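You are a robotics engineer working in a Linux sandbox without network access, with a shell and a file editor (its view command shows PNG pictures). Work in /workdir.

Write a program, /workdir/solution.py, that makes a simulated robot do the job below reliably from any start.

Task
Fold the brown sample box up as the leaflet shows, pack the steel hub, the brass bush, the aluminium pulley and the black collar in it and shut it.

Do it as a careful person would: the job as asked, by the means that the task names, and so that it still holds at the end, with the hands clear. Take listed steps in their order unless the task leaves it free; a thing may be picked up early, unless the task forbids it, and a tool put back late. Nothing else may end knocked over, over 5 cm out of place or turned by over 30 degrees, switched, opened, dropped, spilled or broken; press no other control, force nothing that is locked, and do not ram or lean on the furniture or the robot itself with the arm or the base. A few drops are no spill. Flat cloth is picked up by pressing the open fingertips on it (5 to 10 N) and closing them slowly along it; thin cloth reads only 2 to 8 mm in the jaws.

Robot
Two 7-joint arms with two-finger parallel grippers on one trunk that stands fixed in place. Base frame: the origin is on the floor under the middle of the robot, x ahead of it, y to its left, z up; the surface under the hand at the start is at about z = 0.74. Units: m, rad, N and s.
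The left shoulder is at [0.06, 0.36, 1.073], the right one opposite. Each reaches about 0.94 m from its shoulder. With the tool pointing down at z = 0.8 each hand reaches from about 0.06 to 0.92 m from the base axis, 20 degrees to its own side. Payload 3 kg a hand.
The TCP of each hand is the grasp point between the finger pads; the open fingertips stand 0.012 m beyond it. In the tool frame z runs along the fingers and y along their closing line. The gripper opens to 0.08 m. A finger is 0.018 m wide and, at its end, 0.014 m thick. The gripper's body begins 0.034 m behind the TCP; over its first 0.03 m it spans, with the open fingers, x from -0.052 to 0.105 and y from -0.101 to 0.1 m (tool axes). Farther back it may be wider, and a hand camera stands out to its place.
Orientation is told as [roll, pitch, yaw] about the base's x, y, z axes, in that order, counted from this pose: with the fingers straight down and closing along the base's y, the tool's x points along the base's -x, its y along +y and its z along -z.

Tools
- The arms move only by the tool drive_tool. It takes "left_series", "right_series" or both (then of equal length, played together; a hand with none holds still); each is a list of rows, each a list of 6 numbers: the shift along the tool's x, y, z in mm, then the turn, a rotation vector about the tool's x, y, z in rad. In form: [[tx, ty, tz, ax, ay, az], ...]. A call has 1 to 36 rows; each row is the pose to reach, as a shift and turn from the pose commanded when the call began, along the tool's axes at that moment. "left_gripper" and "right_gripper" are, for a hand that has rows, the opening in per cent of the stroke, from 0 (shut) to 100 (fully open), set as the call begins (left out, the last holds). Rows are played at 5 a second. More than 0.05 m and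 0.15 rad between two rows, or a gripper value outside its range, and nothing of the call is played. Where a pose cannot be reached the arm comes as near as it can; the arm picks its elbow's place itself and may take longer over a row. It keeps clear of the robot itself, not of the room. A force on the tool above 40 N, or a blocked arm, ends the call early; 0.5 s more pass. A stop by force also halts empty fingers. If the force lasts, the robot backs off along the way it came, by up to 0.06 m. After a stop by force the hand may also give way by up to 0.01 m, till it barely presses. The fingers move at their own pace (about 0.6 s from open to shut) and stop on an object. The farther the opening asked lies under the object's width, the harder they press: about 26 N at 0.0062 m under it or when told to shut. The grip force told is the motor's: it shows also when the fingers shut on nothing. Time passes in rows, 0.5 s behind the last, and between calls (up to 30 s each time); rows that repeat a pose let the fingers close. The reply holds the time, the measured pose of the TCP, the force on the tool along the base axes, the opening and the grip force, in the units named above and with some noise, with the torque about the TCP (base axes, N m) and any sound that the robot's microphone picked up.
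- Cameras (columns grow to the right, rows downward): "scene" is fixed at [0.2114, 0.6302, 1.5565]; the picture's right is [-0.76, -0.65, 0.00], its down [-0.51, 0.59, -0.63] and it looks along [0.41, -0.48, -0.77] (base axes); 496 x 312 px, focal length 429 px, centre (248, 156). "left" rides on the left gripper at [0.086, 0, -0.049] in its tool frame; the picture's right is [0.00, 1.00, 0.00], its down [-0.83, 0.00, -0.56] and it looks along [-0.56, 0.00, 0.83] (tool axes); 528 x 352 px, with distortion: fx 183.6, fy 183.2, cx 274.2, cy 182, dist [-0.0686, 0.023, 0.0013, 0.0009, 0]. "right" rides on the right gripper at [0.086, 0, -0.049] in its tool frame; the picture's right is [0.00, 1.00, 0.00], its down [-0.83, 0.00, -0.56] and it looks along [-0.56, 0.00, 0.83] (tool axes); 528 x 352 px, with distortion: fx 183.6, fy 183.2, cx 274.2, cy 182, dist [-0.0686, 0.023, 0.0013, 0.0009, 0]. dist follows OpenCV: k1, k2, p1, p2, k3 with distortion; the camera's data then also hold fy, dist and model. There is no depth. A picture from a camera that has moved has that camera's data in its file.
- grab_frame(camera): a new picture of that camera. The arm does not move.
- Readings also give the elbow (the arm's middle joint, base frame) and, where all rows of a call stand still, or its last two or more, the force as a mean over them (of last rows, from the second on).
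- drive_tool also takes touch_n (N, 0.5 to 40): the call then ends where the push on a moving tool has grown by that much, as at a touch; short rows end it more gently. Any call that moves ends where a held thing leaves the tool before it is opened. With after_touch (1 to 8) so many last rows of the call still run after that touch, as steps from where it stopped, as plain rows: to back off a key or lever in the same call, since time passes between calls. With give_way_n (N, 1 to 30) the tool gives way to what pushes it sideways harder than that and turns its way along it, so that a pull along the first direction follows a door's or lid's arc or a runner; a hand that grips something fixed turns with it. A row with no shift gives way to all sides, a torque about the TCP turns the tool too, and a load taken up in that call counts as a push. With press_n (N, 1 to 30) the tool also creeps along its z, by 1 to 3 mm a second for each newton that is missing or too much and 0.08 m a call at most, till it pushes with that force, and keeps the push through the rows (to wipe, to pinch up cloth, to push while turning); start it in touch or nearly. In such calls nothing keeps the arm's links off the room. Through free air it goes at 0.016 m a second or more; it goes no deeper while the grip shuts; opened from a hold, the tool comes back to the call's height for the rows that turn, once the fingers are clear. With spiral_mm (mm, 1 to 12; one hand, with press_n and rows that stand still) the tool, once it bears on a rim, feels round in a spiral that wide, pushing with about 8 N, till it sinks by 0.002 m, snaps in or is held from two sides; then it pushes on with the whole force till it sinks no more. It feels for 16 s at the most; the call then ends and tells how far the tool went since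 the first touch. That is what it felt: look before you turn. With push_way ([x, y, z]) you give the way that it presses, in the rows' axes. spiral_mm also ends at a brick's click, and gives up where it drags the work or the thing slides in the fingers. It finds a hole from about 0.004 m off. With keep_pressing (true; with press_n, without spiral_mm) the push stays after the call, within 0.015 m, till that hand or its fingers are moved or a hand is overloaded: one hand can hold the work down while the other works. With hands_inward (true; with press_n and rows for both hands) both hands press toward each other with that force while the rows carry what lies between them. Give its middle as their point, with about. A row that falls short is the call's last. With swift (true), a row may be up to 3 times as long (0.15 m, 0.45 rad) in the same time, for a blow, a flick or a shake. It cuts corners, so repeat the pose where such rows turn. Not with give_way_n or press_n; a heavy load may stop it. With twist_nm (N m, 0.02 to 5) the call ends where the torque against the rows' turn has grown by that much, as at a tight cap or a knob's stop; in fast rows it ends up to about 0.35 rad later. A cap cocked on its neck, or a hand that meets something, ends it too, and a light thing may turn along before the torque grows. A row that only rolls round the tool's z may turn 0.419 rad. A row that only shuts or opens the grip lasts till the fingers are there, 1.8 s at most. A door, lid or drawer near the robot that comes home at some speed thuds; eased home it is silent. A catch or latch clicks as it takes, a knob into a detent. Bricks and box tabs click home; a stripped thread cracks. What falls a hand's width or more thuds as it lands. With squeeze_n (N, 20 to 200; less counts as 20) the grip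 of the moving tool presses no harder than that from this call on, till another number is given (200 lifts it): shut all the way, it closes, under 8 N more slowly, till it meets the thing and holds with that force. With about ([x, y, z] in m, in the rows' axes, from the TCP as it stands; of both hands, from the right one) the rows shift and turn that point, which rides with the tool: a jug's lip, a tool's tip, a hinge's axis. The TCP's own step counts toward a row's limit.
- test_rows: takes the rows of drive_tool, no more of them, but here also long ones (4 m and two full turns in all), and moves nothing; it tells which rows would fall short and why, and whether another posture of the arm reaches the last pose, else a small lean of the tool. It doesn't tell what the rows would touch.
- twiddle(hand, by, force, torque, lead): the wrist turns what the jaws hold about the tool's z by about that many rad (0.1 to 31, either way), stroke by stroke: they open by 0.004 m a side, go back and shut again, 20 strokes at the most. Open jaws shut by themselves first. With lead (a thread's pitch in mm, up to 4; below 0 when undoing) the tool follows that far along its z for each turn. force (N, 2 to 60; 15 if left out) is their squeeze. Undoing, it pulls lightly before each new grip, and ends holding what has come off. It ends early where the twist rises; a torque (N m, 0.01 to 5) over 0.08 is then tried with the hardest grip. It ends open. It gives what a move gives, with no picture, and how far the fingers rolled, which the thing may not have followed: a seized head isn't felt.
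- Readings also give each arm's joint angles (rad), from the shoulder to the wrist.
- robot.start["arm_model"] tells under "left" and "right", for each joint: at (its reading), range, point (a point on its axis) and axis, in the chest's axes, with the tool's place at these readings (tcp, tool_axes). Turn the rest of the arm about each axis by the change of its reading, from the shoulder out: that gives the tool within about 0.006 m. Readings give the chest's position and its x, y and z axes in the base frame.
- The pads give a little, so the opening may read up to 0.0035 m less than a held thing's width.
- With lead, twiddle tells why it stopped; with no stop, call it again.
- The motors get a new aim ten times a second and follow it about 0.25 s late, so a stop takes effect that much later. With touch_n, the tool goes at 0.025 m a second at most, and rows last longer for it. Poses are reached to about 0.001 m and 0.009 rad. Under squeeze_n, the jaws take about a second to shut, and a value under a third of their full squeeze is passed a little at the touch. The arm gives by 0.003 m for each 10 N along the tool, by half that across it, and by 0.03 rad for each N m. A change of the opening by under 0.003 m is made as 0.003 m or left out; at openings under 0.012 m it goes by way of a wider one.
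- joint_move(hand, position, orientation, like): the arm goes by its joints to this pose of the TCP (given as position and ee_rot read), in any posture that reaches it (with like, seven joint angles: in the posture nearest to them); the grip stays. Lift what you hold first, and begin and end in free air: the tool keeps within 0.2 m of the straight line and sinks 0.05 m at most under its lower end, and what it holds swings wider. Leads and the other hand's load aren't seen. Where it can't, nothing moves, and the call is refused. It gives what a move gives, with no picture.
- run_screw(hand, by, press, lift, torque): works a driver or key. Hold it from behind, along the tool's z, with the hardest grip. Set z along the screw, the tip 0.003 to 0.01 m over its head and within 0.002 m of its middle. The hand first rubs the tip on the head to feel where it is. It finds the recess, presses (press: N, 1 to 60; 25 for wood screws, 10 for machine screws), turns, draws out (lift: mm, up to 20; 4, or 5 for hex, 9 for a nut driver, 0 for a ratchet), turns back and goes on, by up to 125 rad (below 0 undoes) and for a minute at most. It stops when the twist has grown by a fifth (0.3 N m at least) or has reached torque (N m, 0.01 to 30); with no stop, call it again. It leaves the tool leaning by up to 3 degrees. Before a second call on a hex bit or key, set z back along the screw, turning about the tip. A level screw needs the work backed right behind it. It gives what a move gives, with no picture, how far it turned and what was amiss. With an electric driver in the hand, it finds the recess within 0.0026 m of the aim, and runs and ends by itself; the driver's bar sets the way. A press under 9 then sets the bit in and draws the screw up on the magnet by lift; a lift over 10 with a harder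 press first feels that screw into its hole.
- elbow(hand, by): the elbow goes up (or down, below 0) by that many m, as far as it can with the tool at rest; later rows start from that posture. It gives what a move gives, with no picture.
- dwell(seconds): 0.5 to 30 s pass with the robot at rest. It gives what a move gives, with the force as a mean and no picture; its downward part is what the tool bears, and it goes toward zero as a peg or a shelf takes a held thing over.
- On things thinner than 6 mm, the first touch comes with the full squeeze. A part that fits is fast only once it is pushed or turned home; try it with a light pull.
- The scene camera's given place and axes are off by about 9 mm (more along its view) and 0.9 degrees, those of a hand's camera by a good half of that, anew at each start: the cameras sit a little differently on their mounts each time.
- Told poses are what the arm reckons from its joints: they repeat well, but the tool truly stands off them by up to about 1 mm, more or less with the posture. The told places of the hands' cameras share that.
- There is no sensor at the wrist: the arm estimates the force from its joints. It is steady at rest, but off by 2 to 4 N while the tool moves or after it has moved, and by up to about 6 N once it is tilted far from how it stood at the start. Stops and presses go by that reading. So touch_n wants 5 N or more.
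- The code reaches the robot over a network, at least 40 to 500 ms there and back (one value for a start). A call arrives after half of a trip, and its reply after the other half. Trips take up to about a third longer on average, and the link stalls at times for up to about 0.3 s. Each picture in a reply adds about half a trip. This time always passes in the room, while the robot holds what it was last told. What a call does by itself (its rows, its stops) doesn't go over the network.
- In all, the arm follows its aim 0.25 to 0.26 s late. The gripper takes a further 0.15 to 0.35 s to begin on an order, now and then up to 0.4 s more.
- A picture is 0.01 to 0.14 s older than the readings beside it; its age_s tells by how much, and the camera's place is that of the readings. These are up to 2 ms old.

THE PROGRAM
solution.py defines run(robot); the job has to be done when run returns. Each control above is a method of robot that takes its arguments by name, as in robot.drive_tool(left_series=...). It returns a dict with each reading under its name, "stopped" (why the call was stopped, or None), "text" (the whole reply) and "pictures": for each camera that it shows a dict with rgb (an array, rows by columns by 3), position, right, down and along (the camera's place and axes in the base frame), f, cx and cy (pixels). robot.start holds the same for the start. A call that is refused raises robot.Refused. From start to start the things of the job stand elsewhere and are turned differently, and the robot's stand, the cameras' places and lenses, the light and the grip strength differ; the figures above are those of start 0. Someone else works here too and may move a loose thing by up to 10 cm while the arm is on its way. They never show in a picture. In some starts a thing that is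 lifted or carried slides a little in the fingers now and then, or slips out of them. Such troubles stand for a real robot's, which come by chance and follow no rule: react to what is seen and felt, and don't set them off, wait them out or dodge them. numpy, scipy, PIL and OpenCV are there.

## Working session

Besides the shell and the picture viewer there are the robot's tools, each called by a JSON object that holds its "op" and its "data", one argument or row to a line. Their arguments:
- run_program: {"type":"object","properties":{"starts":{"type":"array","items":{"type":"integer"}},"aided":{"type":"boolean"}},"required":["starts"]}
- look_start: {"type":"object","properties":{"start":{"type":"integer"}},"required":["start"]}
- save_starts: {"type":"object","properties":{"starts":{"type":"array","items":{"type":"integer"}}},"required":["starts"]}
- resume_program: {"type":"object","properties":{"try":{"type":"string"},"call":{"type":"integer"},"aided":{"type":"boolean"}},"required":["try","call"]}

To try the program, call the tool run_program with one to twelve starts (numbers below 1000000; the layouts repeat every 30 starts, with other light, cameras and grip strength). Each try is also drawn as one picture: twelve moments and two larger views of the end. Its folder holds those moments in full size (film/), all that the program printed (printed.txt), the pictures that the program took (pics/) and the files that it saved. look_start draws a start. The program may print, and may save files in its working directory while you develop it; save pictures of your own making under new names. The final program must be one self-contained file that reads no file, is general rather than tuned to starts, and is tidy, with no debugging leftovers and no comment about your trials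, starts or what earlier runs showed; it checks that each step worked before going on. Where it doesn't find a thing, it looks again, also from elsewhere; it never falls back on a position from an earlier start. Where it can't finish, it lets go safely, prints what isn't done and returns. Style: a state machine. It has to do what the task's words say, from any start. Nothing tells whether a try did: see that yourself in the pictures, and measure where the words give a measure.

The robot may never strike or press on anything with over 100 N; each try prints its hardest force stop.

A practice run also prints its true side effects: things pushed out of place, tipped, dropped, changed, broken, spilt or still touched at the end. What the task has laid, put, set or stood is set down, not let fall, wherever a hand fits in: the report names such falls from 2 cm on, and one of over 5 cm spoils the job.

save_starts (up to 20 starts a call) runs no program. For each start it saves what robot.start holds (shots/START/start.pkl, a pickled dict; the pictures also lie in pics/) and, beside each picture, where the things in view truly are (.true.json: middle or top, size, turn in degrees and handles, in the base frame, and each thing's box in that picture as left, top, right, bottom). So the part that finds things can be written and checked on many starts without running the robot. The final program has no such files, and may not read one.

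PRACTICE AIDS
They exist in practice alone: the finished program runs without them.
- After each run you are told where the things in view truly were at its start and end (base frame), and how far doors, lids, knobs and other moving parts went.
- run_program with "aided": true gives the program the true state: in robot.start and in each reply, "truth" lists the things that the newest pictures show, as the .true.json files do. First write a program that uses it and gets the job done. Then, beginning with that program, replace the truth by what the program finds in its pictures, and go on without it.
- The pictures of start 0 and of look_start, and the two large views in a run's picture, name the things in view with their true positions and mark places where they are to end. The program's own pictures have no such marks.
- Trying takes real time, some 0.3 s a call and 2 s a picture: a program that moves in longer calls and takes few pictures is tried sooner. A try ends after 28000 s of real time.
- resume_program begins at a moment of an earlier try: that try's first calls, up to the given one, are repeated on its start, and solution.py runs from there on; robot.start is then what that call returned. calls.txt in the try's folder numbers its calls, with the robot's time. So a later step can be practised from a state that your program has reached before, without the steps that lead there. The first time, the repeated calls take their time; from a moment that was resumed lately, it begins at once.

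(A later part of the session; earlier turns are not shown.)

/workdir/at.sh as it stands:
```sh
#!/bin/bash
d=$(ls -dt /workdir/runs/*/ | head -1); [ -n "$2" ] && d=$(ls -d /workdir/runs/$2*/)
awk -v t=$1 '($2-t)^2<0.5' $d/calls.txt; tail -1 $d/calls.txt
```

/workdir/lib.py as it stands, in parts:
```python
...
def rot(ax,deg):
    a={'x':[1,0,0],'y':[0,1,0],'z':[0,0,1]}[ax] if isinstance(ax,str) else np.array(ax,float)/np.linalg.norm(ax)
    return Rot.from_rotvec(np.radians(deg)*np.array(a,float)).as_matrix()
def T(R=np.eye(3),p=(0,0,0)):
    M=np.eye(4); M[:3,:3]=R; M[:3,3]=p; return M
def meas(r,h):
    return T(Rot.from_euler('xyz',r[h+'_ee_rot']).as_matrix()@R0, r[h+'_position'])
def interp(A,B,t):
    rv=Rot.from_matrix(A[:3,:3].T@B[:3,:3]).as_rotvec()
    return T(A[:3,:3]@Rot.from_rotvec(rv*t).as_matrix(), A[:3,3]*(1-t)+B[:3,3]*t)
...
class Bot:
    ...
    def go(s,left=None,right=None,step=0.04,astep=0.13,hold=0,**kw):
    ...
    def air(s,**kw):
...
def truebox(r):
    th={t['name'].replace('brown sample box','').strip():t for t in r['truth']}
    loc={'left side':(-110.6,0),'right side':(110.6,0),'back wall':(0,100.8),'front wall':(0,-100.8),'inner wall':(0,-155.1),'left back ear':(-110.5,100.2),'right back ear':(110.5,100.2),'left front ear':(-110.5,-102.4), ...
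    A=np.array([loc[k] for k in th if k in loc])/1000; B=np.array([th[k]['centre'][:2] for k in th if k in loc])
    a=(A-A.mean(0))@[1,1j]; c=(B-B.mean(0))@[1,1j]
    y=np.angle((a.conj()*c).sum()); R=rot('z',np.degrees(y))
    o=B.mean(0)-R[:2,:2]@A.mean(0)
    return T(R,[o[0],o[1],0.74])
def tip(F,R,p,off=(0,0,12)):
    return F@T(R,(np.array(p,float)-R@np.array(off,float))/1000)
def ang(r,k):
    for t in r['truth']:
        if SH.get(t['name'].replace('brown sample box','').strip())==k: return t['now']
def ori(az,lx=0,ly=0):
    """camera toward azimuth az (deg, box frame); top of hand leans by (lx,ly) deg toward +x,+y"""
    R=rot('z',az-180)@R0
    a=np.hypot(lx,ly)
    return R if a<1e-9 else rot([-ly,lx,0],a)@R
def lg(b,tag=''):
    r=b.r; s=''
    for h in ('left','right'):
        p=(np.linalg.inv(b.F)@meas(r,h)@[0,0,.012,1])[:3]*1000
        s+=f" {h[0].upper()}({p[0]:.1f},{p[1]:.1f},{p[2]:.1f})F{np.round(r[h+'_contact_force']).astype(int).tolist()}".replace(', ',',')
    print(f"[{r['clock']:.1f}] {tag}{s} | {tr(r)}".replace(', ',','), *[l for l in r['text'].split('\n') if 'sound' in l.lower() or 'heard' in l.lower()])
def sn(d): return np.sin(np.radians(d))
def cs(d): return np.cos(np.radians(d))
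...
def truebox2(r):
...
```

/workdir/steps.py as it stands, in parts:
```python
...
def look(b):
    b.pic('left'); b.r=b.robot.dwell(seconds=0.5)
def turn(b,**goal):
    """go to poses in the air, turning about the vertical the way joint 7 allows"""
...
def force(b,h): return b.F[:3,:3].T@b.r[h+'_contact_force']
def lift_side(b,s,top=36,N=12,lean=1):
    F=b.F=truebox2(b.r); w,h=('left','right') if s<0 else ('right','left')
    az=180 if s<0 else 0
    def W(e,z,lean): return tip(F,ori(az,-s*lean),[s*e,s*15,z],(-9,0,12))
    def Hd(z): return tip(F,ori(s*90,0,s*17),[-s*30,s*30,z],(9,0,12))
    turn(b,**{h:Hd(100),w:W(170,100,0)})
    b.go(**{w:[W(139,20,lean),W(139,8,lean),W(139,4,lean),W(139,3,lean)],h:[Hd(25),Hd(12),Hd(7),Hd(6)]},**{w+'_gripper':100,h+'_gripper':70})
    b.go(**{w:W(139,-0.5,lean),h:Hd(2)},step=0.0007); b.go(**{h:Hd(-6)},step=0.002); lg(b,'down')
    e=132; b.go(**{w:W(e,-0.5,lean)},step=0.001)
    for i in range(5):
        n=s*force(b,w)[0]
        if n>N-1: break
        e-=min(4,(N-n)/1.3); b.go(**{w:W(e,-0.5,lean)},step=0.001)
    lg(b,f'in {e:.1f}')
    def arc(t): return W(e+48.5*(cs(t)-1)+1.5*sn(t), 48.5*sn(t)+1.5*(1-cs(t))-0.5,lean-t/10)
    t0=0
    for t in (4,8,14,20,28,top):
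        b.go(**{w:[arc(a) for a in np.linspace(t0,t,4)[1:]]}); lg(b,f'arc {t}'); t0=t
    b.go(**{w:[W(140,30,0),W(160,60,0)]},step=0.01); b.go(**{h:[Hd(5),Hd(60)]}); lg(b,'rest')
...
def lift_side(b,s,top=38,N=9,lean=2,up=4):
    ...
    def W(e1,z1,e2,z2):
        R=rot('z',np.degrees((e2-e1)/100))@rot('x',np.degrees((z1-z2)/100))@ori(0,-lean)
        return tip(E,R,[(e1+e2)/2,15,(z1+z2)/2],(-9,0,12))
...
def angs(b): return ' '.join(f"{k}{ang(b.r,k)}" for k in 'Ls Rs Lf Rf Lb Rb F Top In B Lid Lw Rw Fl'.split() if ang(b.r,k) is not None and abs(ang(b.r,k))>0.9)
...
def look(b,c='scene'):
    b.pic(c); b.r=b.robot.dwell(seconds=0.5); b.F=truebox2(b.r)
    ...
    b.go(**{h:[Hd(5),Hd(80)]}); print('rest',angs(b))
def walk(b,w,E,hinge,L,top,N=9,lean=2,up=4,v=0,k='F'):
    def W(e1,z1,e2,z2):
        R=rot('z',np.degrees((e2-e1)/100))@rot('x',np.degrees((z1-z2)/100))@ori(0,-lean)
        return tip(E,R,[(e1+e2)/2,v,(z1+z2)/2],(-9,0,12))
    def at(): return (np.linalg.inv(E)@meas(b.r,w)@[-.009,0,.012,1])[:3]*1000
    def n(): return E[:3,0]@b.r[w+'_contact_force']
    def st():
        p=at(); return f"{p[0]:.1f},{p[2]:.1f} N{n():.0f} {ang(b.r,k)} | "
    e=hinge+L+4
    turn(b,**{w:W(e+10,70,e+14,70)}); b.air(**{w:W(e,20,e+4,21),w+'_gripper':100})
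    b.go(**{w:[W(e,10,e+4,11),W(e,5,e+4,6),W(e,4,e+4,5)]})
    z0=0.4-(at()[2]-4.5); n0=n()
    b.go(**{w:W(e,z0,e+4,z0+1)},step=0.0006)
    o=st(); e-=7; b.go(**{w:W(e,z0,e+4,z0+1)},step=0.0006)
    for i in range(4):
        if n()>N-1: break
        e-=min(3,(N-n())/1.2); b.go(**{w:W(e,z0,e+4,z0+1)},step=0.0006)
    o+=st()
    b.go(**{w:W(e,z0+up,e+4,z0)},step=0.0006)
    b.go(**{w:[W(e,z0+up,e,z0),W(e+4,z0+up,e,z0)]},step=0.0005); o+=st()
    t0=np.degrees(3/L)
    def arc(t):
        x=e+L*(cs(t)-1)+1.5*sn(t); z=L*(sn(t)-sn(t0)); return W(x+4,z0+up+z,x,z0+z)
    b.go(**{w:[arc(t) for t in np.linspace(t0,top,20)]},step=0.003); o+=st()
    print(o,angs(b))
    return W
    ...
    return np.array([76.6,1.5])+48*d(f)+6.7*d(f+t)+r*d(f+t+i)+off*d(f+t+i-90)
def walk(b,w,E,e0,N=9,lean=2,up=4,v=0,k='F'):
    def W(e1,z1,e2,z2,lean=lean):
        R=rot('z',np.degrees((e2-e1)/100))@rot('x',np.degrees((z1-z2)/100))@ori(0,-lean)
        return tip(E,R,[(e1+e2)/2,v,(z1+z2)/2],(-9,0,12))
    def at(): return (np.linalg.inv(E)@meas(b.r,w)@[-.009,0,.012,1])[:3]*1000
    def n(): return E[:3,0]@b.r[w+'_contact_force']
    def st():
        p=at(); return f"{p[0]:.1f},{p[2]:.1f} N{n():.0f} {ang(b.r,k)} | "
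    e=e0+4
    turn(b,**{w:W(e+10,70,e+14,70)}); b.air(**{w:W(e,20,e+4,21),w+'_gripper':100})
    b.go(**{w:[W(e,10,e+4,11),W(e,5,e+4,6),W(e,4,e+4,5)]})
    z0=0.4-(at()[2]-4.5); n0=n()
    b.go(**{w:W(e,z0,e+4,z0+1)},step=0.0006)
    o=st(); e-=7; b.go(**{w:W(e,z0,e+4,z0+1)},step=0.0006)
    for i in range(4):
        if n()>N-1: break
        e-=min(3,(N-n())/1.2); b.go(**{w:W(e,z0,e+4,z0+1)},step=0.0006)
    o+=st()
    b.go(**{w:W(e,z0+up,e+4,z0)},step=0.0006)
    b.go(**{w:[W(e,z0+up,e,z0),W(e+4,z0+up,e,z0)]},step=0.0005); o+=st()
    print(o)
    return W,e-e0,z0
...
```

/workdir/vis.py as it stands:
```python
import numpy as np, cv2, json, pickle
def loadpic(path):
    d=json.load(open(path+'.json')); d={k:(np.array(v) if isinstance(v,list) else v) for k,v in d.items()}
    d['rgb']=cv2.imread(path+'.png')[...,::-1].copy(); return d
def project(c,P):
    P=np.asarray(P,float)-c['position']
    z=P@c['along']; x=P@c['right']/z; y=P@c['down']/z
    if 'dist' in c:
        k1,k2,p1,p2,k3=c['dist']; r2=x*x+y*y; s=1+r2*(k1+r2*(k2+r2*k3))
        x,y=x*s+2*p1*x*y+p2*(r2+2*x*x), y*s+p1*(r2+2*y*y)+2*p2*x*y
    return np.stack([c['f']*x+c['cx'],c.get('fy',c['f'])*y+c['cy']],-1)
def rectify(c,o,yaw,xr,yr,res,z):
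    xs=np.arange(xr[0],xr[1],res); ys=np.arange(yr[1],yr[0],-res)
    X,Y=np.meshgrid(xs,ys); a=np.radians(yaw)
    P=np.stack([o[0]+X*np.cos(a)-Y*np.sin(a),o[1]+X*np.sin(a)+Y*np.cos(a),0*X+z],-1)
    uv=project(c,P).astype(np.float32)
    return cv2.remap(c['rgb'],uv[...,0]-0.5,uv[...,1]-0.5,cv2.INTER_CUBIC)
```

{"op": "resume_program", "data": {
  "try": "049_start13",
  "call": 167,
  "aided": true
}}

```text
start 13: the program ran to its end; ended at 443 s after 13 calls; force stops 0; side effects: sample box front is still touched; sample box inner is still touched; picture: runs/050_start13/film.png
truly, at the start (base frame, m): brown sample box middle [0.508, 0.151, 0.741], turned 0.0 degrees; steel hub middle [0.575, -0.122, 0.75], turned 137.0 degrees; brown sample box inside top [0.508, 0.153, 0.743], turned 0.0 degrees; brass bush middle [0.431, -0.043, 0.75], turned -177.0 degrees; aluminium pulley middle [0.55, -0.251, 0.75], turned -21.0 degrees; black collar middle [0.46, -0.185, 0.748], turned 71.0 degrees; brown sample box back wall middle [0.508, 0.252, 0.741], turned to -0.0 degrees (shut 90.0, open 0.0); brown sample box right back ear middle [0.618, 0.252, 0.741], turned to 0.0 degrees (shut 90.0, open 0.0); brown sample box right side middle [0.619, 0.152, 0.741], turned to 0.0 degrees (shut 90.0, open 0.0); brown sample box lid middle [0.508, 0.348, 0.741], turned to 0.0 degrees (shut 90.0, open 0.0); brown sample box right lid wing middle [0.608, 0.351, 0.741], turned to 0.0 degrees (shut 90.0, open 0.0); brown sample box left back ear middle [0.398, 0.251, 0.741], turned to 0.0 degrees (shut 90.0, open 0.0); brown sample box left side middle [0.398, 0.151, 0.741], turned to 0.0 degrees (shut 90.0, open 0.0); brown sample box left lid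 wing middle [0.407, 0.35, 0.741], turned to 0.0 degrees (shut 90.0, open 0.0); brown sample box front wall middle [0.509, 0.051, 0.741], turned to -0.0 degrees (shut 90.0, open 0.0); brown sample box right front ear middle [0.619, 0.049, 0.741], turned to -0.0 degrees (shut 90.0, open 0.0)
truly, at the end (base frame, m): brown sample box middle [0.518, 0.037, 0.815], turned -25.0 degrees; brown sample box inside top [0.518, 0.038, 0.816], turned -25.0 degrees; black collar middle [0.399, -0.329, 0.748], turned 161.0 degrees; brown sample box inner wall middle [0.495, -0.012, 0.861], turned to 92.3 degrees (shut 90.0, open 0.0); brown sample box front wall middle [0.485, -0.032, 0.848], turned to 84.1 degrees (shut 90.0, open 0.0); brown sample box wall top middle [0.486, -0.03, 0.874], turned to 37.8 degrees (shut 90.0, open 0.0); brown sample box lid middle [0.6, 0.213, 0.787], turned to -0.8 degrees (shut 90.0, open 0.0); brown sample box left front ear middle [0.435, -0.002, 0.848], turned to 89.0 degrees (shut 90.0, open 0.0); brown sample box right front ear middle [0.541, -0.052, 0.848], turned to 89.0 degrees (shut 90.0, open 0.0); brown sample box back wall middle [0.56, 0.127, 0.802], turned to -2.0 degrees (shut 90.0, open 0.0); brown sample box left side middle [0.439, 0.076, 0.838], turned to 87.0 degrees (shut 90.0, open 0.0); brown sample box right side middle [0.598, 0.002, 0.839], turned to 87.0 degrees (shut 90.0, open 0.0); brown sample box right lid wing middle [0.692, 0.173, 0.787], turned to 0.1 degrees (shut 90.0, open 0.0); brown sample box left lid wing middle [0.51, 0.258, 0.787], turned to 0.1 degrees (shut 90.0, open 0.0); brown sample box right back ear middle [0.606, 0.083, 0.831], turned to 82.7 degrees (shut 90.0, open 0.0); brown sample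 box left back ear middle [0.495, 0.134, 0.831], turned to 83.8 degrees (shut 90.0, open 0.0)
truly, parts that move: brown sample box back wall turns from 90 (shut) to 0 (open) degrees: -0 at the start, -2 to 1.2 on the way, -2 at the end; brown sample box right back ear turns from 90 (shut) to 0 (open) degrees: 0 at the start, 0 to 82.9 on the way, 82.7 at the end; brown sample box right side turns from 90 (shut) to 0 (open) degrees: 0 at the start, 0 to 87 on the way, 87 at the end; brown sample box lid turns from 90 (shut) to 0 (open) degrees: 0 at the start, -0.8 to 1.8 on the way, -0.8 at the end; brown sample box right lid wing turns from 90 (shut) to 0 (open) degrees: 0 at the start, 0 to 0.1 on the way, 0.1 at the end; brown sample box left back ear turns from 90 (shut) to 0 (open) degrees: 0 at the start, 0 to 84 on the way, 83.8 at the end; brown sample box left side turns from 90 (shut) to 0 (open) degrees: 0 at the start, 0 to 88.3 on the way, 87 at the end; brown sample box left lid wing turns from 90 (shut) to 0 (open) degrees: 0 at the start, 0 to 0.1 on the way, 0.1 at the end
[426.8] 0.0101 1.4 L(0.7,159.0,2.8)F[-2,0,18] R(-2.5,-73.9,17.4)F[1,6,2] | box[0.525,0.052,0.742] y-25.0 t0 In=119.0 F=90.5 Top=60.2 Lid=1.2 Lf=90.0 B=-1.5 Rf=90.0 Rb=82.9 Lb=84.0 Ls=88.0
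[428.5] 0.0099 1.6 L(0.7,159.0,2.8)F[-3,0,18] R(-2.3,-73.3,14.3)F[1,4,3] | box[0.525,0.052,0.742] y-25.0 t0 F=90.5 In=118.9 Top=60.0 Lid=1.2 Lf=90.0 B=-1.5 Rf=90.0 Rb=82.9 Lb=84.0 Ls=88.0
[430.1] 0.0101 1.8 L(0.7,159.0,2.8)F[-2,0,18] R(-2.5,-73.8,11.8)F[1,5,4] | box[0.525,0.052,0.742] y-25.0 t0 F=90.5 In=119.4 Top=60.1 Lid=1.1 Lf=90.0 B=-1.5 Rf=90.0 Rb=82.9 Lb=84.0 Ls=88.0
[431.4] 0.0099 1.9 L(0.7,159.0,2.8)F[-2,0,18] R(-1.8,-73.7,10.2)F[0,5,4] | box[0.525,0.052,0.742] y-25.0 t0 F=90.5 In=119.4 Top=60.0 Lid=1.1 Lf=90.0 B=-1.4 Rf=90.0 Rb=82.9 Lb=84.0 Ls=88.0
[432.7] 0.0099 0.8 L(0.7,159.0,2.8)F[-2,0,18] R(-2.0,-73.6,9.3)F[0,4,7] | box[0.525,0.052,0.742] y-25.0 t0 F=90.5 In=119.3 Top=60.1 Lid=0.8 Lf=90.0 B=-1.0 Rf=90.0 Rb=82.9 Lb=84.0 Ls=88.0
[433.8] 0.0098 0.8 L(0.7,159.0,2.8)F[-2,0,18] R(-2.0,-73.3,9.3)F[-1,4,10] | box[0.525,0.052,0.742] y-25.0 t0 F=90.5 In=118.8 Top=60.4 Lf=90.0 Rf=90.0 Rb=82.9 Lb=84.0 Ls=88.0
[434.9] 0.0098 0.7 L(0.8,159.0,2.8)F[-2,0,18] R(-2.1,-73.2,9.1)F[-2,3,12] | box[0.525,0.052,0.742] y-25.0 t0 F=90.5 In=117.4 Top=61.8 Lf=90.0 Rf=90.0 Rb=82.9 Lb=84.0 Ls=88.0
[436.7] 0.0099 0.9 L(0.8,159.0,2.8)F[-2,0,18] R(-1.9,-73.0,8.7)F[-2,2,12] | box[0.525,0.052,0.742] y-25.0 t0 F=90.4 In=111.6 Top=67.7 Lf=90.0 Rf=90.0 Rb=82.9 Lb=84.0 Ls=88.3
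[438.6] shut 0.0091 26.5 L(0.8,158.9,2.8)F[-2,-1,18] R(-2.0,-73.2,8.6)F[-2,2,12] | box[0.525,0.052,0.742] y-25.0 t0 F=90.0 In=111.3 Top=68.8 Lf=89.6 Rf=89.6 Rb=82.9 Lb=84.0 Ls=88.3
SHORT 11 right 0.006 0.006 4 [-0.007, 0.731, 0.635, 2.114, -0.958, 0.571, -1.351]
SHORT 12 left 0.0083 0.002 2 [-0.054, 0.456, 0.333, 2.187, -0.281, 0.539, -1.524]
[442.6] rest L(-1.1,159.7,74.7)F[1,-1,0] R(-2.6,-74.0,99.3)F[-1,2,-2] | box[0.518,0.037,0.815] y-25.0 t6 In=92.3 F=84.1 Top=37.8 Lid=-0.8 Lf=89.0 Rf=89.0 B=-2.0 Ls=87.0 Rs=87.0 Rb=82.7
```

```bash
cd /workdir && cat > solution.py <<'EOF'
import sys; sys.path.insert(0,'/workdir')
from steps import *
def run(robot):
    b=Bot(robot); look(b); F=b.F
    M=b.cmd['right']
    for z in (10,15,17,19,21,23):
        b.go(right=T(p=[0,0,-z/1000])@M,step=0.0007); lg(b,f"{b.r['right_width']} {b.r['right_finger_force']}")
    print(b.r['text'])
    b.go(right=b.cmd['right'],right_gripper=0,hold=3); lg(b,f"shut {b.r['right_width']} {b.r['right_finger_force']}")
    b.go(right=T(p=[0,0,-0.008])@M,right_gripper=100,hold=3); b.go(right=T(p=[0,0,0.08])@M,left=T(p=[0,0,0.08])@b.cmd['left']); lg(b,'rest')
EOF
```

```text
(no output)
```

{"op": "resume_program", "data": {
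  "try": "049_start13",
  "call": 167,
  "aided": true
}}

```text
start 13: the program ran to its end; ended at 441 s after 11 calls; force stops 0; side effects: none; picture: runs/051_start13/film.png
truly, at the start (base frame, m): brown sample box middle [0.508, 0.151, 0.741], turned 0.0 degrees; steel hub middle [0.575, -0.122, 0.75], turned 137.0 degrees; brown sample box inside top [0.508, 0.153, 0.743], turned 0.0 degrees; brass bush middle [0.431, -0.043, 0.75], turned -177.0 degrees; aluminium pulley middle [0.55, -0.251, 0.75], turned -21.0 degrees; black collar middle [0.46, -0.185, 0.748], turned 71.0 degrees; brown sample box back wall middle [0.508, 0.252, 0.741], turned to -0.0 degrees (shut 90.0, open 0.0); brown sample box right back ear middle [0.618, 0.252, 0.741], turned to 0.0 degrees (shut 90.0, open 0.0); brown sample box right side middle [0.619, 0.152, 0.741], turned to 0.0 degrees (shut 90.0, open 0.0); brown sample box lid middle [0.508, 0.348, 0.741], turned to 0.0 degrees (shut 90.0, open 0.0); brown sample box right lid wing middle [0.608, 0.351, 0.741], turned to 0.0 degrees (shut 90.0, open 0.0); brown sample box left back ear middle [0.398, 0.251, 0.741], turned to 0.0 degrees (shut 90.0, open 0.0); brown sample box left side middle [0.398, 0.151, 0.741], turned to 0.0 degrees (shut 90.0, open 0.0); brown sample box left lid wing middle [0.407, 0.35, 0.741], turned to 0.0 degrees (shut 90.0, open 0.0); brown sample box front wall middle [0.509, 0.051, 0.741], turned to -0.0 degrees (shut 90.0, open 0.0); brown sample box right front ear middle [0.619, 0.049, 0.741], turned to -0.0 degrees (shut 90.0, open 0.0)
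truly, at the end (base frame, m): brown sample box middle [0.525, 0.053, 0.742], turned -25.0 degrees; brown sample box inside top [0.526, 0.054, 0.743], turned -25.0 degrees; black collar middle [0.399, -0.329, 0.748], turned 161.0 degrees; brown sample box wall top middle [0.494, -0.014, 0.79], turned to 81.7 degrees (shut 90.0, open 0.0); brown sample box inner wall middle [0.495, -0.011, 0.767], turned to 97.4 degrees (shut 90.0, open 0.0); brown sample box front wall middle [0.492, -0.017, 0.766], turned to 89.5 degrees (shut 90.0, open 0.0); brown sample box lid middle [0.608, 0.23, 0.741], turned to 0.0 degrees (shut 90.0, open 0.0); brown sample box back wall middle [0.568, 0.144, 0.742], turned to -0.0 degrees (shut 90.0, open 0.0); brown sample box right front ear middle [0.546, -0.038, 0.766], turned to 89.6 degrees (shut 90.0, open 0.0); brown sample box left back ear middle [0.503, 0.147, 0.766], turned to 84.0 degrees (shut 90.0, open 0.0); brown sample box right back ear middle [0.612, 0.096, 0.766], turned to 82.9 degrees (shut 90.0, open 0.0); brown sample box left lid wing middle [0.519, 0.276, 0.742], turned to 0.1 degrees (shut 90.0, open 0.0); brown sample box right lid wing middle [0.7, 0.19, 0.742], turned to 0.1 degrees (shut 90.0, open 0.0); brown sample box left side middle [0.446, 0.09, 0.766], turned to 88.9 degrees (shut 90.0, open 0.0); brown sample box right side middle [0.604, 0.016, 0.766], turned to 88.9 degrees (shut 90.0, open 0.0); brown sample box lid flap middle [0.647, 0.313, 0.742], turned to 0.0 degrees (shut 90.0, open 0.0)
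truly, parts that move: brown sample box back wall turns from 90 (shut) to 0 (open) degrees: -0 at the start, -1.6 to -0 on the way, -0 at the end; brown sample box right back ear turns from 90 (shut) to 0 (open) degrees: 0 at the start, 0 to 82.9 on the way, 82.9 at the end; brown sample box right side turns from 90 (shut) to 0 (open) degrees: 0 at the start, 0 to 88.9 on the way, 88.9 at the end; brown sample box lid turns from 90 (shut) to 0 (open) degrees: 0 at the start, 0 to 1.8 on the way, 0 at the end; brown sample box right lid wing turns from 90 (shut) to 0 (open) degrees: 0 at the start, 0 to 0.1 on the way, 0.1 at the end; brown sample box left back ear turns from 90 (shut) to 0 (open) degrees: 0 at the start, 0 to 84 on the way, 84 at the end; brown sample box left side turns from 90 (shut) to 0 (open) degrees: 0 at the start, 0 to 88.9 on the way, 88.9 at the end; brown sample box left lid wing turns from 90 (shut) to 0 (open) degrees: 0 at the start, 0 to 0.1 on the way, 0.1 at the end
[428.8] 0.0101 1.5 L(0.8,159.0,2.8)F[-2,0,17] R(-2.0,-73.9,10.5)F[1,6,3] | box[0.525,0.052,0.742] y-25.0 t0 F=90.5 In=119.4 Top=60.1 Lid=1.1 B=-1.4 Rf=90.0 Rb=82.9 Lb=84.0 Ls=88.0 Rs=88.0
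[431.1] 0.0098 0.8 L(0.8,159.0,2.8)F[-2,0,18] R(-2.1,-73.2,9.2)F[-1,4,12] | box[0.525,0.052,0.742] y-25.0 t0 F=90.4 In=117.8 Top=61.4 Rf=89.9 Rb=82.9 Lb=84.0 Ls=88.0 Rs=88.0
[433.0] 0.0096 1.6 L(0.9,159.1,2.8)F[-1,0,18] R(-2.2,-73.1,8.5)F[-2,2,15] | box[0.525,0.052,0.742] y-25.0 t0 F=90.2 In=109.6 Top=70.0 Rf=89.8 Rb=82.9 Lb=84.0 Ls=88.4 Rs=88.4
[434.2] 0.0101 3.4 L(0.9,159.1,2.8)F[-1,0,17] R(-2.1,-72.8,7.9)F[-2,2,20] | box[0.525,0.052,0.742] y-25.0 t0 F=89.9 In=103.6 Top=75.7 Rf=89.6 Rb=82.9 Lb=84.0 Ls=88.6 Rs=88.6
[435.5] 0.0102 3.1 L(0.9,159.1,2.8)F[-1,0,17] R(-2.1,-72.8,7.4)F[-4,0,23] | box[0.525,0.052,0.742] y-25.0 t0 F=89.6 In=98.7 Top=80.6 Rf=89.6 Rb=82.9 Lb=84.0 Ls=88.8 Rs=88.8 heard: click, click
[436.8] 0.0106 4.5 L(0.9,159.1,2.8)F[-1,0,17] R(-2.1,-72.9,7.4)F[-5,-1,28] | box[0.525,0.052,0.742] y-25.0 t0 F=89.7 In=98.4 Top=80.6 Rf=89.7 Rb=82.9 Lb=84.0 Ls=88.8 Rs=88.8
clock: 436.8
left_position: [0.5934, 0.1961, 0.7548]
left_ee_rot: [0.0, 0.0, -2.015]
left_contact_force: [-0.6, -0.3, 16.9]
left_ft_torque: [0.15, 0.29, 0.09]
left_width: 0.08
left_finger_force: 0.2
left_joint angles: [0.017, 0.632, 0.246, 2.131, -0.361, 0.419, -1.466]
left_elbow: [0.3109, 0.335, 1.2809]
right_position: [0.4917, -0.0124, 0.7594]
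right_ee_rot: [-0.002, 0.068, 2.702]
right_contact_force: [-4.6, -0.7, 28.1]
right_ft_torque: [-0.06, 0.27, -0.11]
right_width: 0.0106
right_finger_force: 4.5
right_joint angles: [-0.002, 0.738, 0.63, 2.107, -0.962, 0.572, -1.349]
right_elbow: [0.322, -0.312, 1.2621]
right joints allow a turn about the tool's z of: [4.712, -2.443]
chest position: [-0.001, -0.0002, 1.073]
chest axes: [[1.0, 0.0, 0.0009], [0.0, 1.0, 0.0001], [-0.0009, -0.0001, 1.0]]
[438.6] shut 0.0094 27.0 L(0.9,159.1,2.8)F[0,0,16] R(-2.0,-73.3,7.3)F[-5,-3,30] | box[0.525,0.052,0.742] y-25.0 t0 F=89.9 In=98.4 Top=82.2 Rf=89.6 Rb=82.9 Lb=84.0 Ls=88.9 Rs=88.9
SHORT 10 left 0.0086 0.003 1 [-0.054, 0.454, 0.333, 2.189, -0.283, 0.539, -1.524]
[441.4] rest L(-0.8,159.3,74.4)F[0,-1,0] R(-1.9,-74.2,98.6)F[-1,3,0] | box[0.525,0.053,0.742] y-25.0 t0 Top=81.7 In=97.4 F=89.5 Rf=89.6 Lb=84.0 Rb=82.9 Ls=88.9 Rs=88.9
```

```bash
cd /workdir && ./at.sh 441.4
cat >> steps.py <<'EOF'
def carry(b,G,az=0):
    F=b.F
    P=lambda F,z: tip(F,ori(az),[0,-73.3,z])
    turn(b,right=P(F,70)); b.go(right=P(F,25),right_gripper=50,step=0.01)
    b.go(right=P(F,25),right_gripper=0,squeeze_n=30,hold=4)
    b.go(right=[P(interp(F,G,t),26.5) for t in np.linspace(0,1,13)]+[P(G,25)],step=0.02)
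    b.go(right=P(G,25),right_gripper=50,hold=2); b.go(right=P(G,90)); lg(b,'carried')
def wing(b,s):
    F=b.F; w,h=('left','right') if s<0 else ('right','left')
    def Hd(z): return tip(F,ori(s*90,0,s*15),[-s*25,210,z],(9,0,12))
    E=F@T(rot('z',0 if s>0 else 180),[0,.203,0])
    turn(b,**{h:Hd(100),w:tip(E,ori(0),[170,0,100])})
    b.air(**{h:Hd(25),h+'_gripper':70})
    b.go(**{h:[Hd(12),Hd(7),Hd(6)]}); b.go(**{h:Hd(2)},step=0.0007); b.go(**{h:Hd(-7)},step=0.002)
    W,de,z0=walk(b,w,E,121,k='Lw' if s<0 else 'Rw',grip=60)
    def arc(t):
        x=82.2+de+38.8*cs(t)+1.5*sn(t); z=38.8*(sn(t)-sn(4.4)); return W(x+3,z0+3+z,x,z0+z)
    b.go(**{w:[arc(t) for t in np.linspace(4.4,48,20)]}); print(angs(b))
    b.go(**{w:[W(128,25,128,25),W(150,70,150,70)]},step=0.01); b.go(**{h:[Hd(5),Hd(70)]}); lg(b,'rest')
def wings(b,top=150,wait=10):
    F=b.F
    def P(e,z,lean):
        return dict(left=tip(F,ori(180,lean),[-e,203,z],(-9,0,12)),right=tip(F,ori(0,-lean),[e,203,z],(-9,0,12)))
    def PP(l):
        ps=[P(*a) for a in l]; return {h:[p[h] for p in ps] for h in ('left','right')}
    turn(b,**P(140,80,0)); b.air(**P(128,30,0),left_gripper=50,right_gripper=50)
    def arc(t,sq): return (82.2+38.8*cs(t)+1.5*sn(t)-sq, max(3,38.8*sn(t)-10),0)
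    def over(t,r=27): return (82.2+r*cs(t)+1.5*sn(t)-2,1.5+r*sn(t)-1.5*cs(t)-max(0,t-90)/30,-min(20,max(0,(t-90)/2)))
    b.go(**PP([(128,3,0),arc(18,-3)]),step=0.005)
    b.go(**PP([arc(18,3)]+[arc(t,4) for t in np.linspace(21,60,5)]),step=0.001); print(angs(b))
    b.go(**PP([over(t) for t in range(90,top+1,10)]),step=0.002); lg(b,'over')
    return PP,over
EOF
python3 - <<'EOF'
s=open('/workdir/steps.py').read()
i=s.rfind("def walk(b,w,E,e0")
t=s[i:].replace("v=0,k='F'):","v=0,k='F',grip=100):\n    span=grip*0.8+20",1).replace("(e2-e1)/100","(e2-e1)/span",1).replace("(z1-z2)/100","(z1-z2)/span",1).replace("w+'_gripper':100","w+'_gripper':grip",1)
open('/workdir/steps.py','w').write(s[:i]+t)
EOF
cat > solution.py <<'EOF'
import sys; sys.path.insert(0,'/workdir')
from steps import *
def run(robot):
    b=Bot(robot); look(b); F=b.F
    b.air(left=T(p=[-.05,.1,.1])@b.cmd['left'])
    G=T(rot('z',-35),[.53,.04,.74])@T(p=[0,-.196,0])
    carry(b,G); look(b)
    wing(b,-1); look(b); wing(b,1); look(b)
    PP,over=wings(b)
    b.r=robot.dwell(seconds=8)
    b.go(**PP([over(t) for t in range(150,89,-10)]+[(110,27,0),(120,80,0)]),step=0.005); lg(b,'rest')
EOF
```

```text
178 441.4 s drive_tool
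178 441.4 s drive_tool
```

{"op": "resume_program", "data": {
  "try": "051_start13",
  "call": 178,
  "aided": true
}}

```text
start 13: the program ran to its end; ended at 563 s after 53 calls; force stops 0; side effects: none; picture: runs/052_start13/film.png
truly, at the start (base frame, m): brown sample box middle [0.508, 0.151, 0.741], turned 0.0 degrees; steel hub middle [0.575, -0.122, 0.75], turned 137.0 degrees; brown sample box inside top [0.508, 0.153, 0.743], turned 0.0 degrees; brass bush middle [0.431, -0.043, 0.75], turned -177.0 degrees; aluminium pulley middle [0.55, -0.251, 0.75], turned -21.0 degrees; black collar middle [0.46, -0.185, 0.748], turned 71.0 degrees; brown sample box back wall middle [0.508, 0.252, 0.741], turned to -0.0 degrees (shut 90.0, open 0.0); brown sample box right back ear middle [0.618, 0.252, 0.741], turned to 0.0 degrees (shut 90.0, open 0.0); brown sample box right side middle [0.619, 0.152, 0.741], turned to 0.0 degrees (shut 90.0, open 0.0); brown sample box lid middle [0.508, 0.348, 0.741], turned to 0.0 degrees (shut 90.0, open 0.0); brown sample box right lid wing middle [0.608, 0.351, 0.741], turned to 0.0 degrees (shut 90.0, open 0.0); brown sample box left back ear middle [0.398, 0.251, 0.741], turned to 0.0 degrees (shut 90.0, open 0.0); brown sample box left side middle [0.398, 0.151, 0.741], turned to 0.0 degrees (shut 90.0, open 0.0); brown sample box left lid wing middle [0.407, 0.35, 0.741], turned to 0.0 degrees (shut 90.0, open 0.0); brown sample box front wall middle [0.509, 0.051, 0.741], turned to -0.0 degrees (shut 90.0, open 0.0); brown sample box right front ear middle [0.619, 0.049, 0.741], turned to -0.0 degrees (shut 90.0, open 0.0)
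truly, at the end (base frame, m): brown sample box middle [0.423, -0.127, 0.742], turned -36.0 degrees; brown sample box inside top [0.424, -0.126, 0.743], turned -36.0 degrees; aluminium pulley middle [0.55, -0.251, 0.75], turned -21.0 degrees; brown sample box right lid wing middle [0.621, -0.023, 0.741], turned to -0.0 degrees (shut 90.0, open 0.0); brown sample box left lid wing middle [0.458, 0.093, 0.742], turned to 0.6 degrees (shut 90.0, open 0.0); brown sample box lid middle [0.538, 0.032, 0.742], turned to 0.0 degrees (shut 90.0, open 0.0); brown sample box right back ear middle [0.517, -0.1, 0.766], turned to 82.8 degrees (shut 90.0, open 0.0); brown sample box left back ear middle [0.419, -0.03, 0.766], turned to 83.9 degrees (shut 90.0, open 0.0); brown sample box lid flap middle [0.59, 0.106, 0.742], turned to 0.1 degrees (shut 90.0, open 0.0); brown sample box back wall middle [0.482, -0.045, 0.742], turned to -0.0 degrees (shut 90.0, open 0.0); brown sample box left side middle [0.353, -0.077, 0.766], turned to 88.9 degrees (shut 90.0, open 0.0); brown sample box right side middle [0.494, -0.178, 0.766], turned to 88.9 degrees (shut 90.0, open 0.0); brown sample box wall top middle [0.381, -0.187, 0.79], turned to 79.6 degrees (shut 90.0, open 0.0); brown sample box inner wall middle [0.383, -0.184, 0.767], turned to 99.4 degrees (shut 90.0, open 0.0); brown sample box front wall middle [0.379, -0.19, 0.766], turned to 89.5 degrees (shut 90.0, open 0.0); leaflet middle [0.846, 0.263, 0.873], turned -79.0 degrees
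truly, parts that move: brown sample box back wall turns from 90 (shut) to 0 (open) degrees: -0 at the start, -1.6 to 0.2 on the way, -0 at the end; brown sample box right back ear turns from 90 (shut) to 0 (open) degrees: 0 at the start, 0 to 82.9 on the way, 82.8 at the end; brown sample box right side turns from 90 (shut) to 0 (open) degrees: 0 at the start, 0 to 88.9 on the way, 88.9 at the end; brown sample box lid turns from 90 (shut) to 0 (open) degrees: 0 at the start, 0 to 1.8 on the way, 0 at the end; brown sample box right lid wing turns from 90 (shut) to 0 (open) degrees: 0 at the start, 0 to 5.5 on the way, -0 at the end; brown sample box left back ear turns from 90 (shut) to 0 (open) degrees: 0 at the start, 0 to 84 on the way, 83.9 at the end; brown sample box left side turns from 90 (shut) to 0 (open) degrees: 0 at the start, 0 to 88.9 on the way, 88.9 at the end; brown sample box left lid wing turns from 90 (shut) to 0 (open) degrees: 0 at the start, 0 to 0.8 on the way, 0.6 at the end
[456.3] carried L(-88.5,228.1,174.2)F[0,-2,-1] R(-36.4,-274.2,91.1)F[-1,3,-1] | box[0.418,-0.122,0.742] y-35.0 t0 Top=79.6 In=99.4 F=89.5 Rf=89.6 Ls=88.9 Rs=88.9 Lb=83.9 Rb=82.9
126.3,1.4 N-2 0.1 | 122.4,1.4 N10 0.0 | 122.5,2.2 N5 0.8 | 
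Ls88.9 Rs88.9 Rf89.6 Lb83.9 Rb82.8 In99.4
[489.7] rest L(-158.8,203.5,69.4)F[2,-1,1] R(24.6,219.1,72.7)F[-1,2,-1] | box[0.421,-0.122,0.742] y-35.0 t0 Lw=0.6 Rb=82.8 Lb=83.9 Ls=88.9 Rs=88.9 In=99.4 Top=79.6
126.4,1.4 N-1 0.1 | 123.6,1.6 N9 0.0 | 123.7,3.0 N8 2.6 | 
Ls88.9 Rs88.9 Rf89.6 Lb83.9 Rb82.8 F89.5 Top79.6 In99.4
[526.0] rest L(-25.7,201.4,72.2)F[1,-1,-1] R(158.6,203.4,70.9)F[-1,2,-1] | box[0.42,-0.122,0.742] y-35.0 t0 Lw=0.6 Lb=83.9 Rb=82.8 Ls=88.9 Rs=88.9 Top=79.6 In=99.4 F=89.5 Rf=89.6
Ls88.9 Rs88.9 Rf89.6 Lb83.9 Rb82.8 F89.5 Top79.6 In99.4
[548.7] over L(-65.7,202.9,10.8)F[1,-1,1] R(65.9,202.7,11.6)F[0,1,1] | box[0.423,-0.127,0.742] y-36.0 t0 Lw=0.6 Rb=82.8 Lb=83.9 Ls=88.9 Rs=88.9 Rf=89.6 In=99.4 Top=79.6 F=89.5
[563.1] rest L(-128.7,202.7,79.7)F[1,-1,-1] R(128.8,203.3,81.1)F[-2,2,-1] | box[0.423,-0.127,0.742] y-36.0 t0 Lw=0.6 Rb=82.8 Lb=83.9 Ls=88.9 Rs=88.9 Rf=89.6 Top=79.6 In=99.4 F=89.5
```

```bash
cd /workdir && ./at.sh 456.3 && python3 - <<'EOF'
from vis import *
import lay,sys
EOF
python3 - <<'EOF'
import sys; sys.path.insert(0,'/workdir')
from vis import *
from lib import *
import json
ims=[]
for s in (0,13):
    r={'truth':json.load(open(f'/workdir/shots/{s}/pics/000_scene.true.json'))}
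    F=truebox(r); yaw=np.degrees(np.arctan2(F[1,0],F[0,0]))
    for cam in ('scene','left'):
        c=loadpic(f'/workdir/shots/{s}/pics/000_{cam}')
        im=rectify(c,F[:2,3],yaw,(-.15,.15),(-.2,.32),0.001/1.3,0.743).copy()
        for y in range(-200,320,20): cv2.line(im,(0,int((320-y)*1.3)),(8 if y%100 else 20,int((320-y)*1.3)),(255,255,0),1)
        ims.append(im)
cv2.imwrite('/workdir/v/blank.png',np.hstack(ims)[...,::-1])
EOF
```

```text
187 456.3 s drive_tool
188 456.5 s grab_frame
231 563.1 s drive_toolTraceback (most recent call last):
  File "<stdin>", line 8, in <module>
  File "/workdir/lib.py", line 75, in truebox
    th={t['name'].replace('brown sample box','').strip():t for t in r['truth']}
        ~^^^^^^^^
TypeError: string indices must be integers, not 'str'
```

View /workdir/v/blank.png

```text
The path /workdir/v/blank.png does not exist. Please provide a valid path.
```

```bash
cd /workdir && cat lay.py | head -12; python3 - <<'EOF' 2>&1 | tail -5
import sys; sys.path.insert(0,'/workdir')
from vis import *
from lib import *
import json
ims=[]
for s in (0,13):
    d=json.load(open(f'/workdir/shots/{s}/pics/000_scene.true.json'))
    r={'truth':d['things'] if isinstance(d,dict) else d}
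    F=truebox(r); yaw=np.degrees(np.arctan2(F[1,0],F[0,0]))
    for cam in ('scene','left'):
        c=loadpic(f'/workdir/shots/{s}/pics/000_{cam}')
        im=rectify(c,F[:2,3],yaw,(-.15,.15),(-.2,.32),0.001/1.3,0.743).copy()
        for y in range(-200,320,20): cv2.line(im,(0,int((320-y)*1.3)),(8 if y%100 else 20,int((320-y)*1.3)),(255,255,0),1)
        ims.append(im)
cv2.imwrite('/workdir/v/blank.png',np.hstack(ims)[...,::-1])
EOF
```

```text
import json,glob,numpy as np,cv2
from vis import *
def things(s):
    th={}
    for c in ('left','right','scene'):
        for t in json.load(open(f'shots/{s}/pics/000_{c}.true.json'))['things']: th[t['name']]=t
    return th
if __name__=='__main__':
    names=set()
    tiles=[]
    for s in range(30):
        th=things(s); names|=set(th)
```

View /workdir/v/blank.png

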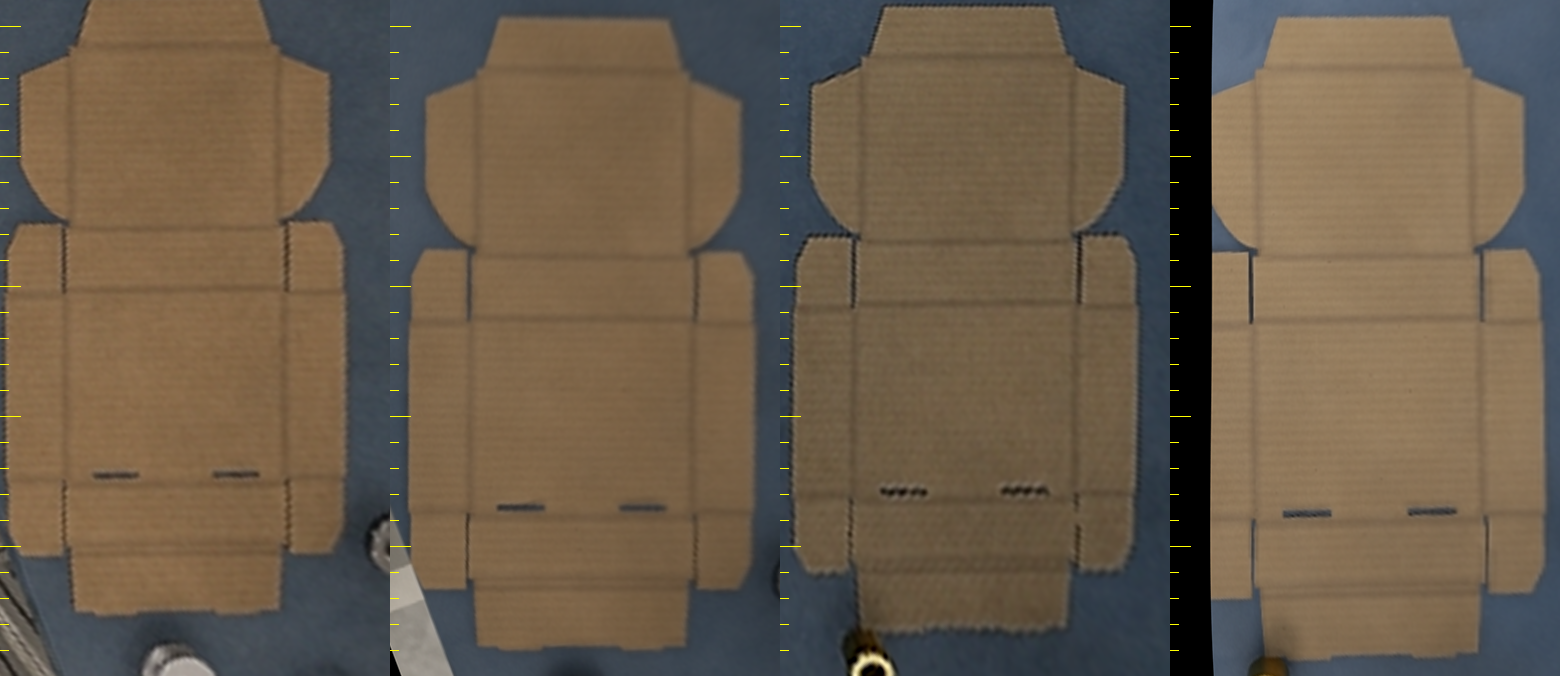

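```bash
cd /workdir
cat > solution.py <<'EOF'
import sys; sys.path.insert(0,'/workdir')
from steps import *
def run(robot):
    b=Bot(robot); look(b)
    for s in (-1,1):
        F=b.F=truebox2(b.r); w,h=('left','right') if s<0 else ('right','left'); k='Lw' if s<0 else 'Rw'
        def Hd(z): return tip(F,ori(s*90,0,s*15),[-s*25,212,z],(9,0,12))
        EE=lambda: truebox2(b.r)@T(rot('z',0 if s>0 else 180))@T(p=[0,s*.2095,0]); E=EE()
        def W(e1,z1,e2,z2,lean=2):
            R=rot('z',np.degrees((e2-e1)/60))@rot('x',np.degrees((z1-z2)/60))@ori(0,-lean)
            return tip(E,R,[(e1+e2)/2,0,(z1+z2)/2],(-9,0,12))
        def fing(y): return (np.linalg.inv(E)@meas(b.r,w)@[-.009,y,.012,1])[:3]*1000
        def st():
            p,q=fing(-.03),fing(.03)
            return f"{p[2]:.1f}/{q[2]:.1f} N{s*force(b,w)[0]:.0f} {ang(b.r,k)} | "
        turn(b,**{h:Hd(100),w:W(150,100,150,100)})
        b.air(**{w:W(126,20,126,20),h:Hd(25)},**{w+'_gripper':45,h+'_gripper':70})
        b.go(**{h:[Hd(12),Hd(7),Hd(6)]}); b.go(**{h:Hd(2)},step=0.0007); b.go(**{h:Hd(-8)},step=0.002); lg(b,'down')
        b.go(**{w:W(126,4,126,4)},step=0.005); o=''
        for z in (2,1,0,-1,-2,-3,-2,-1,0,1,2):
            b.go(**{w:W(126,z,126,z)},step=0.0005); o+=f"{z}:{fing(0)[2]:.1f},{force(b,w)[2]:.0f} "
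        print(o)
        for N,lean,up,z0 in [(9,2,4,-0.5),(12,2,5,-0.5),(12,5,5,-0.5),(12,2,5,-1.5),(15,2,5,-0.5)]:
            E=EE()
            b.go(**{w:[W(105,15,105,15),W(105,6,105,6)]},step=0.005); b.go(**{w:W(105,1,105,1)},step=0.0007); b.go(**{w:W(105,8,105,8)})
            b.go(**{w:[W(125,8,128,8,lean),W(125,3,128,4,lean)]},step=0.01); b.go(**{w:W(125,z0,128,z0+1,lean)},step=0.0006)
            o=f'N{N} l{lean} u{up} z{z0}: '+st()
            e=117; b.go(**{w:W(e,z0,e+3,z0+1,lean)},step=0.0006)
            for i in range(4):
                n=s*force(b,w)[0]
                if n>N-1: break
                e-=min(3,(N-n)/1.2); b.go(**{w:W(e,z0,e+3,z0+1,lean)},step=0.0006)
            o+=st()
            b.go(**{w:W(e,z0+up,e+3,z0,lean)},step=0.0006); o+=st()
            b.go(**{w:[W(e,z0+up,e,z0,lean),W(e+3,z0+up,e,z0,lean)]},step=0.0005); o+=st()
            for z in (4,8):
                x=e-z*z/60; b.go(**{w:W(x+3,z0+up+z,x,z0+z,lean)},step=0.001); o+=st()
            print(o)
            b.go(**{w:W(136,15,136,15)},step=0.005)
        b.go(**{w:W(150,70,150,70)}); b.go(**{h:[Hd(5),Hd(70)]})
EOF
```

```text
(no output)
```

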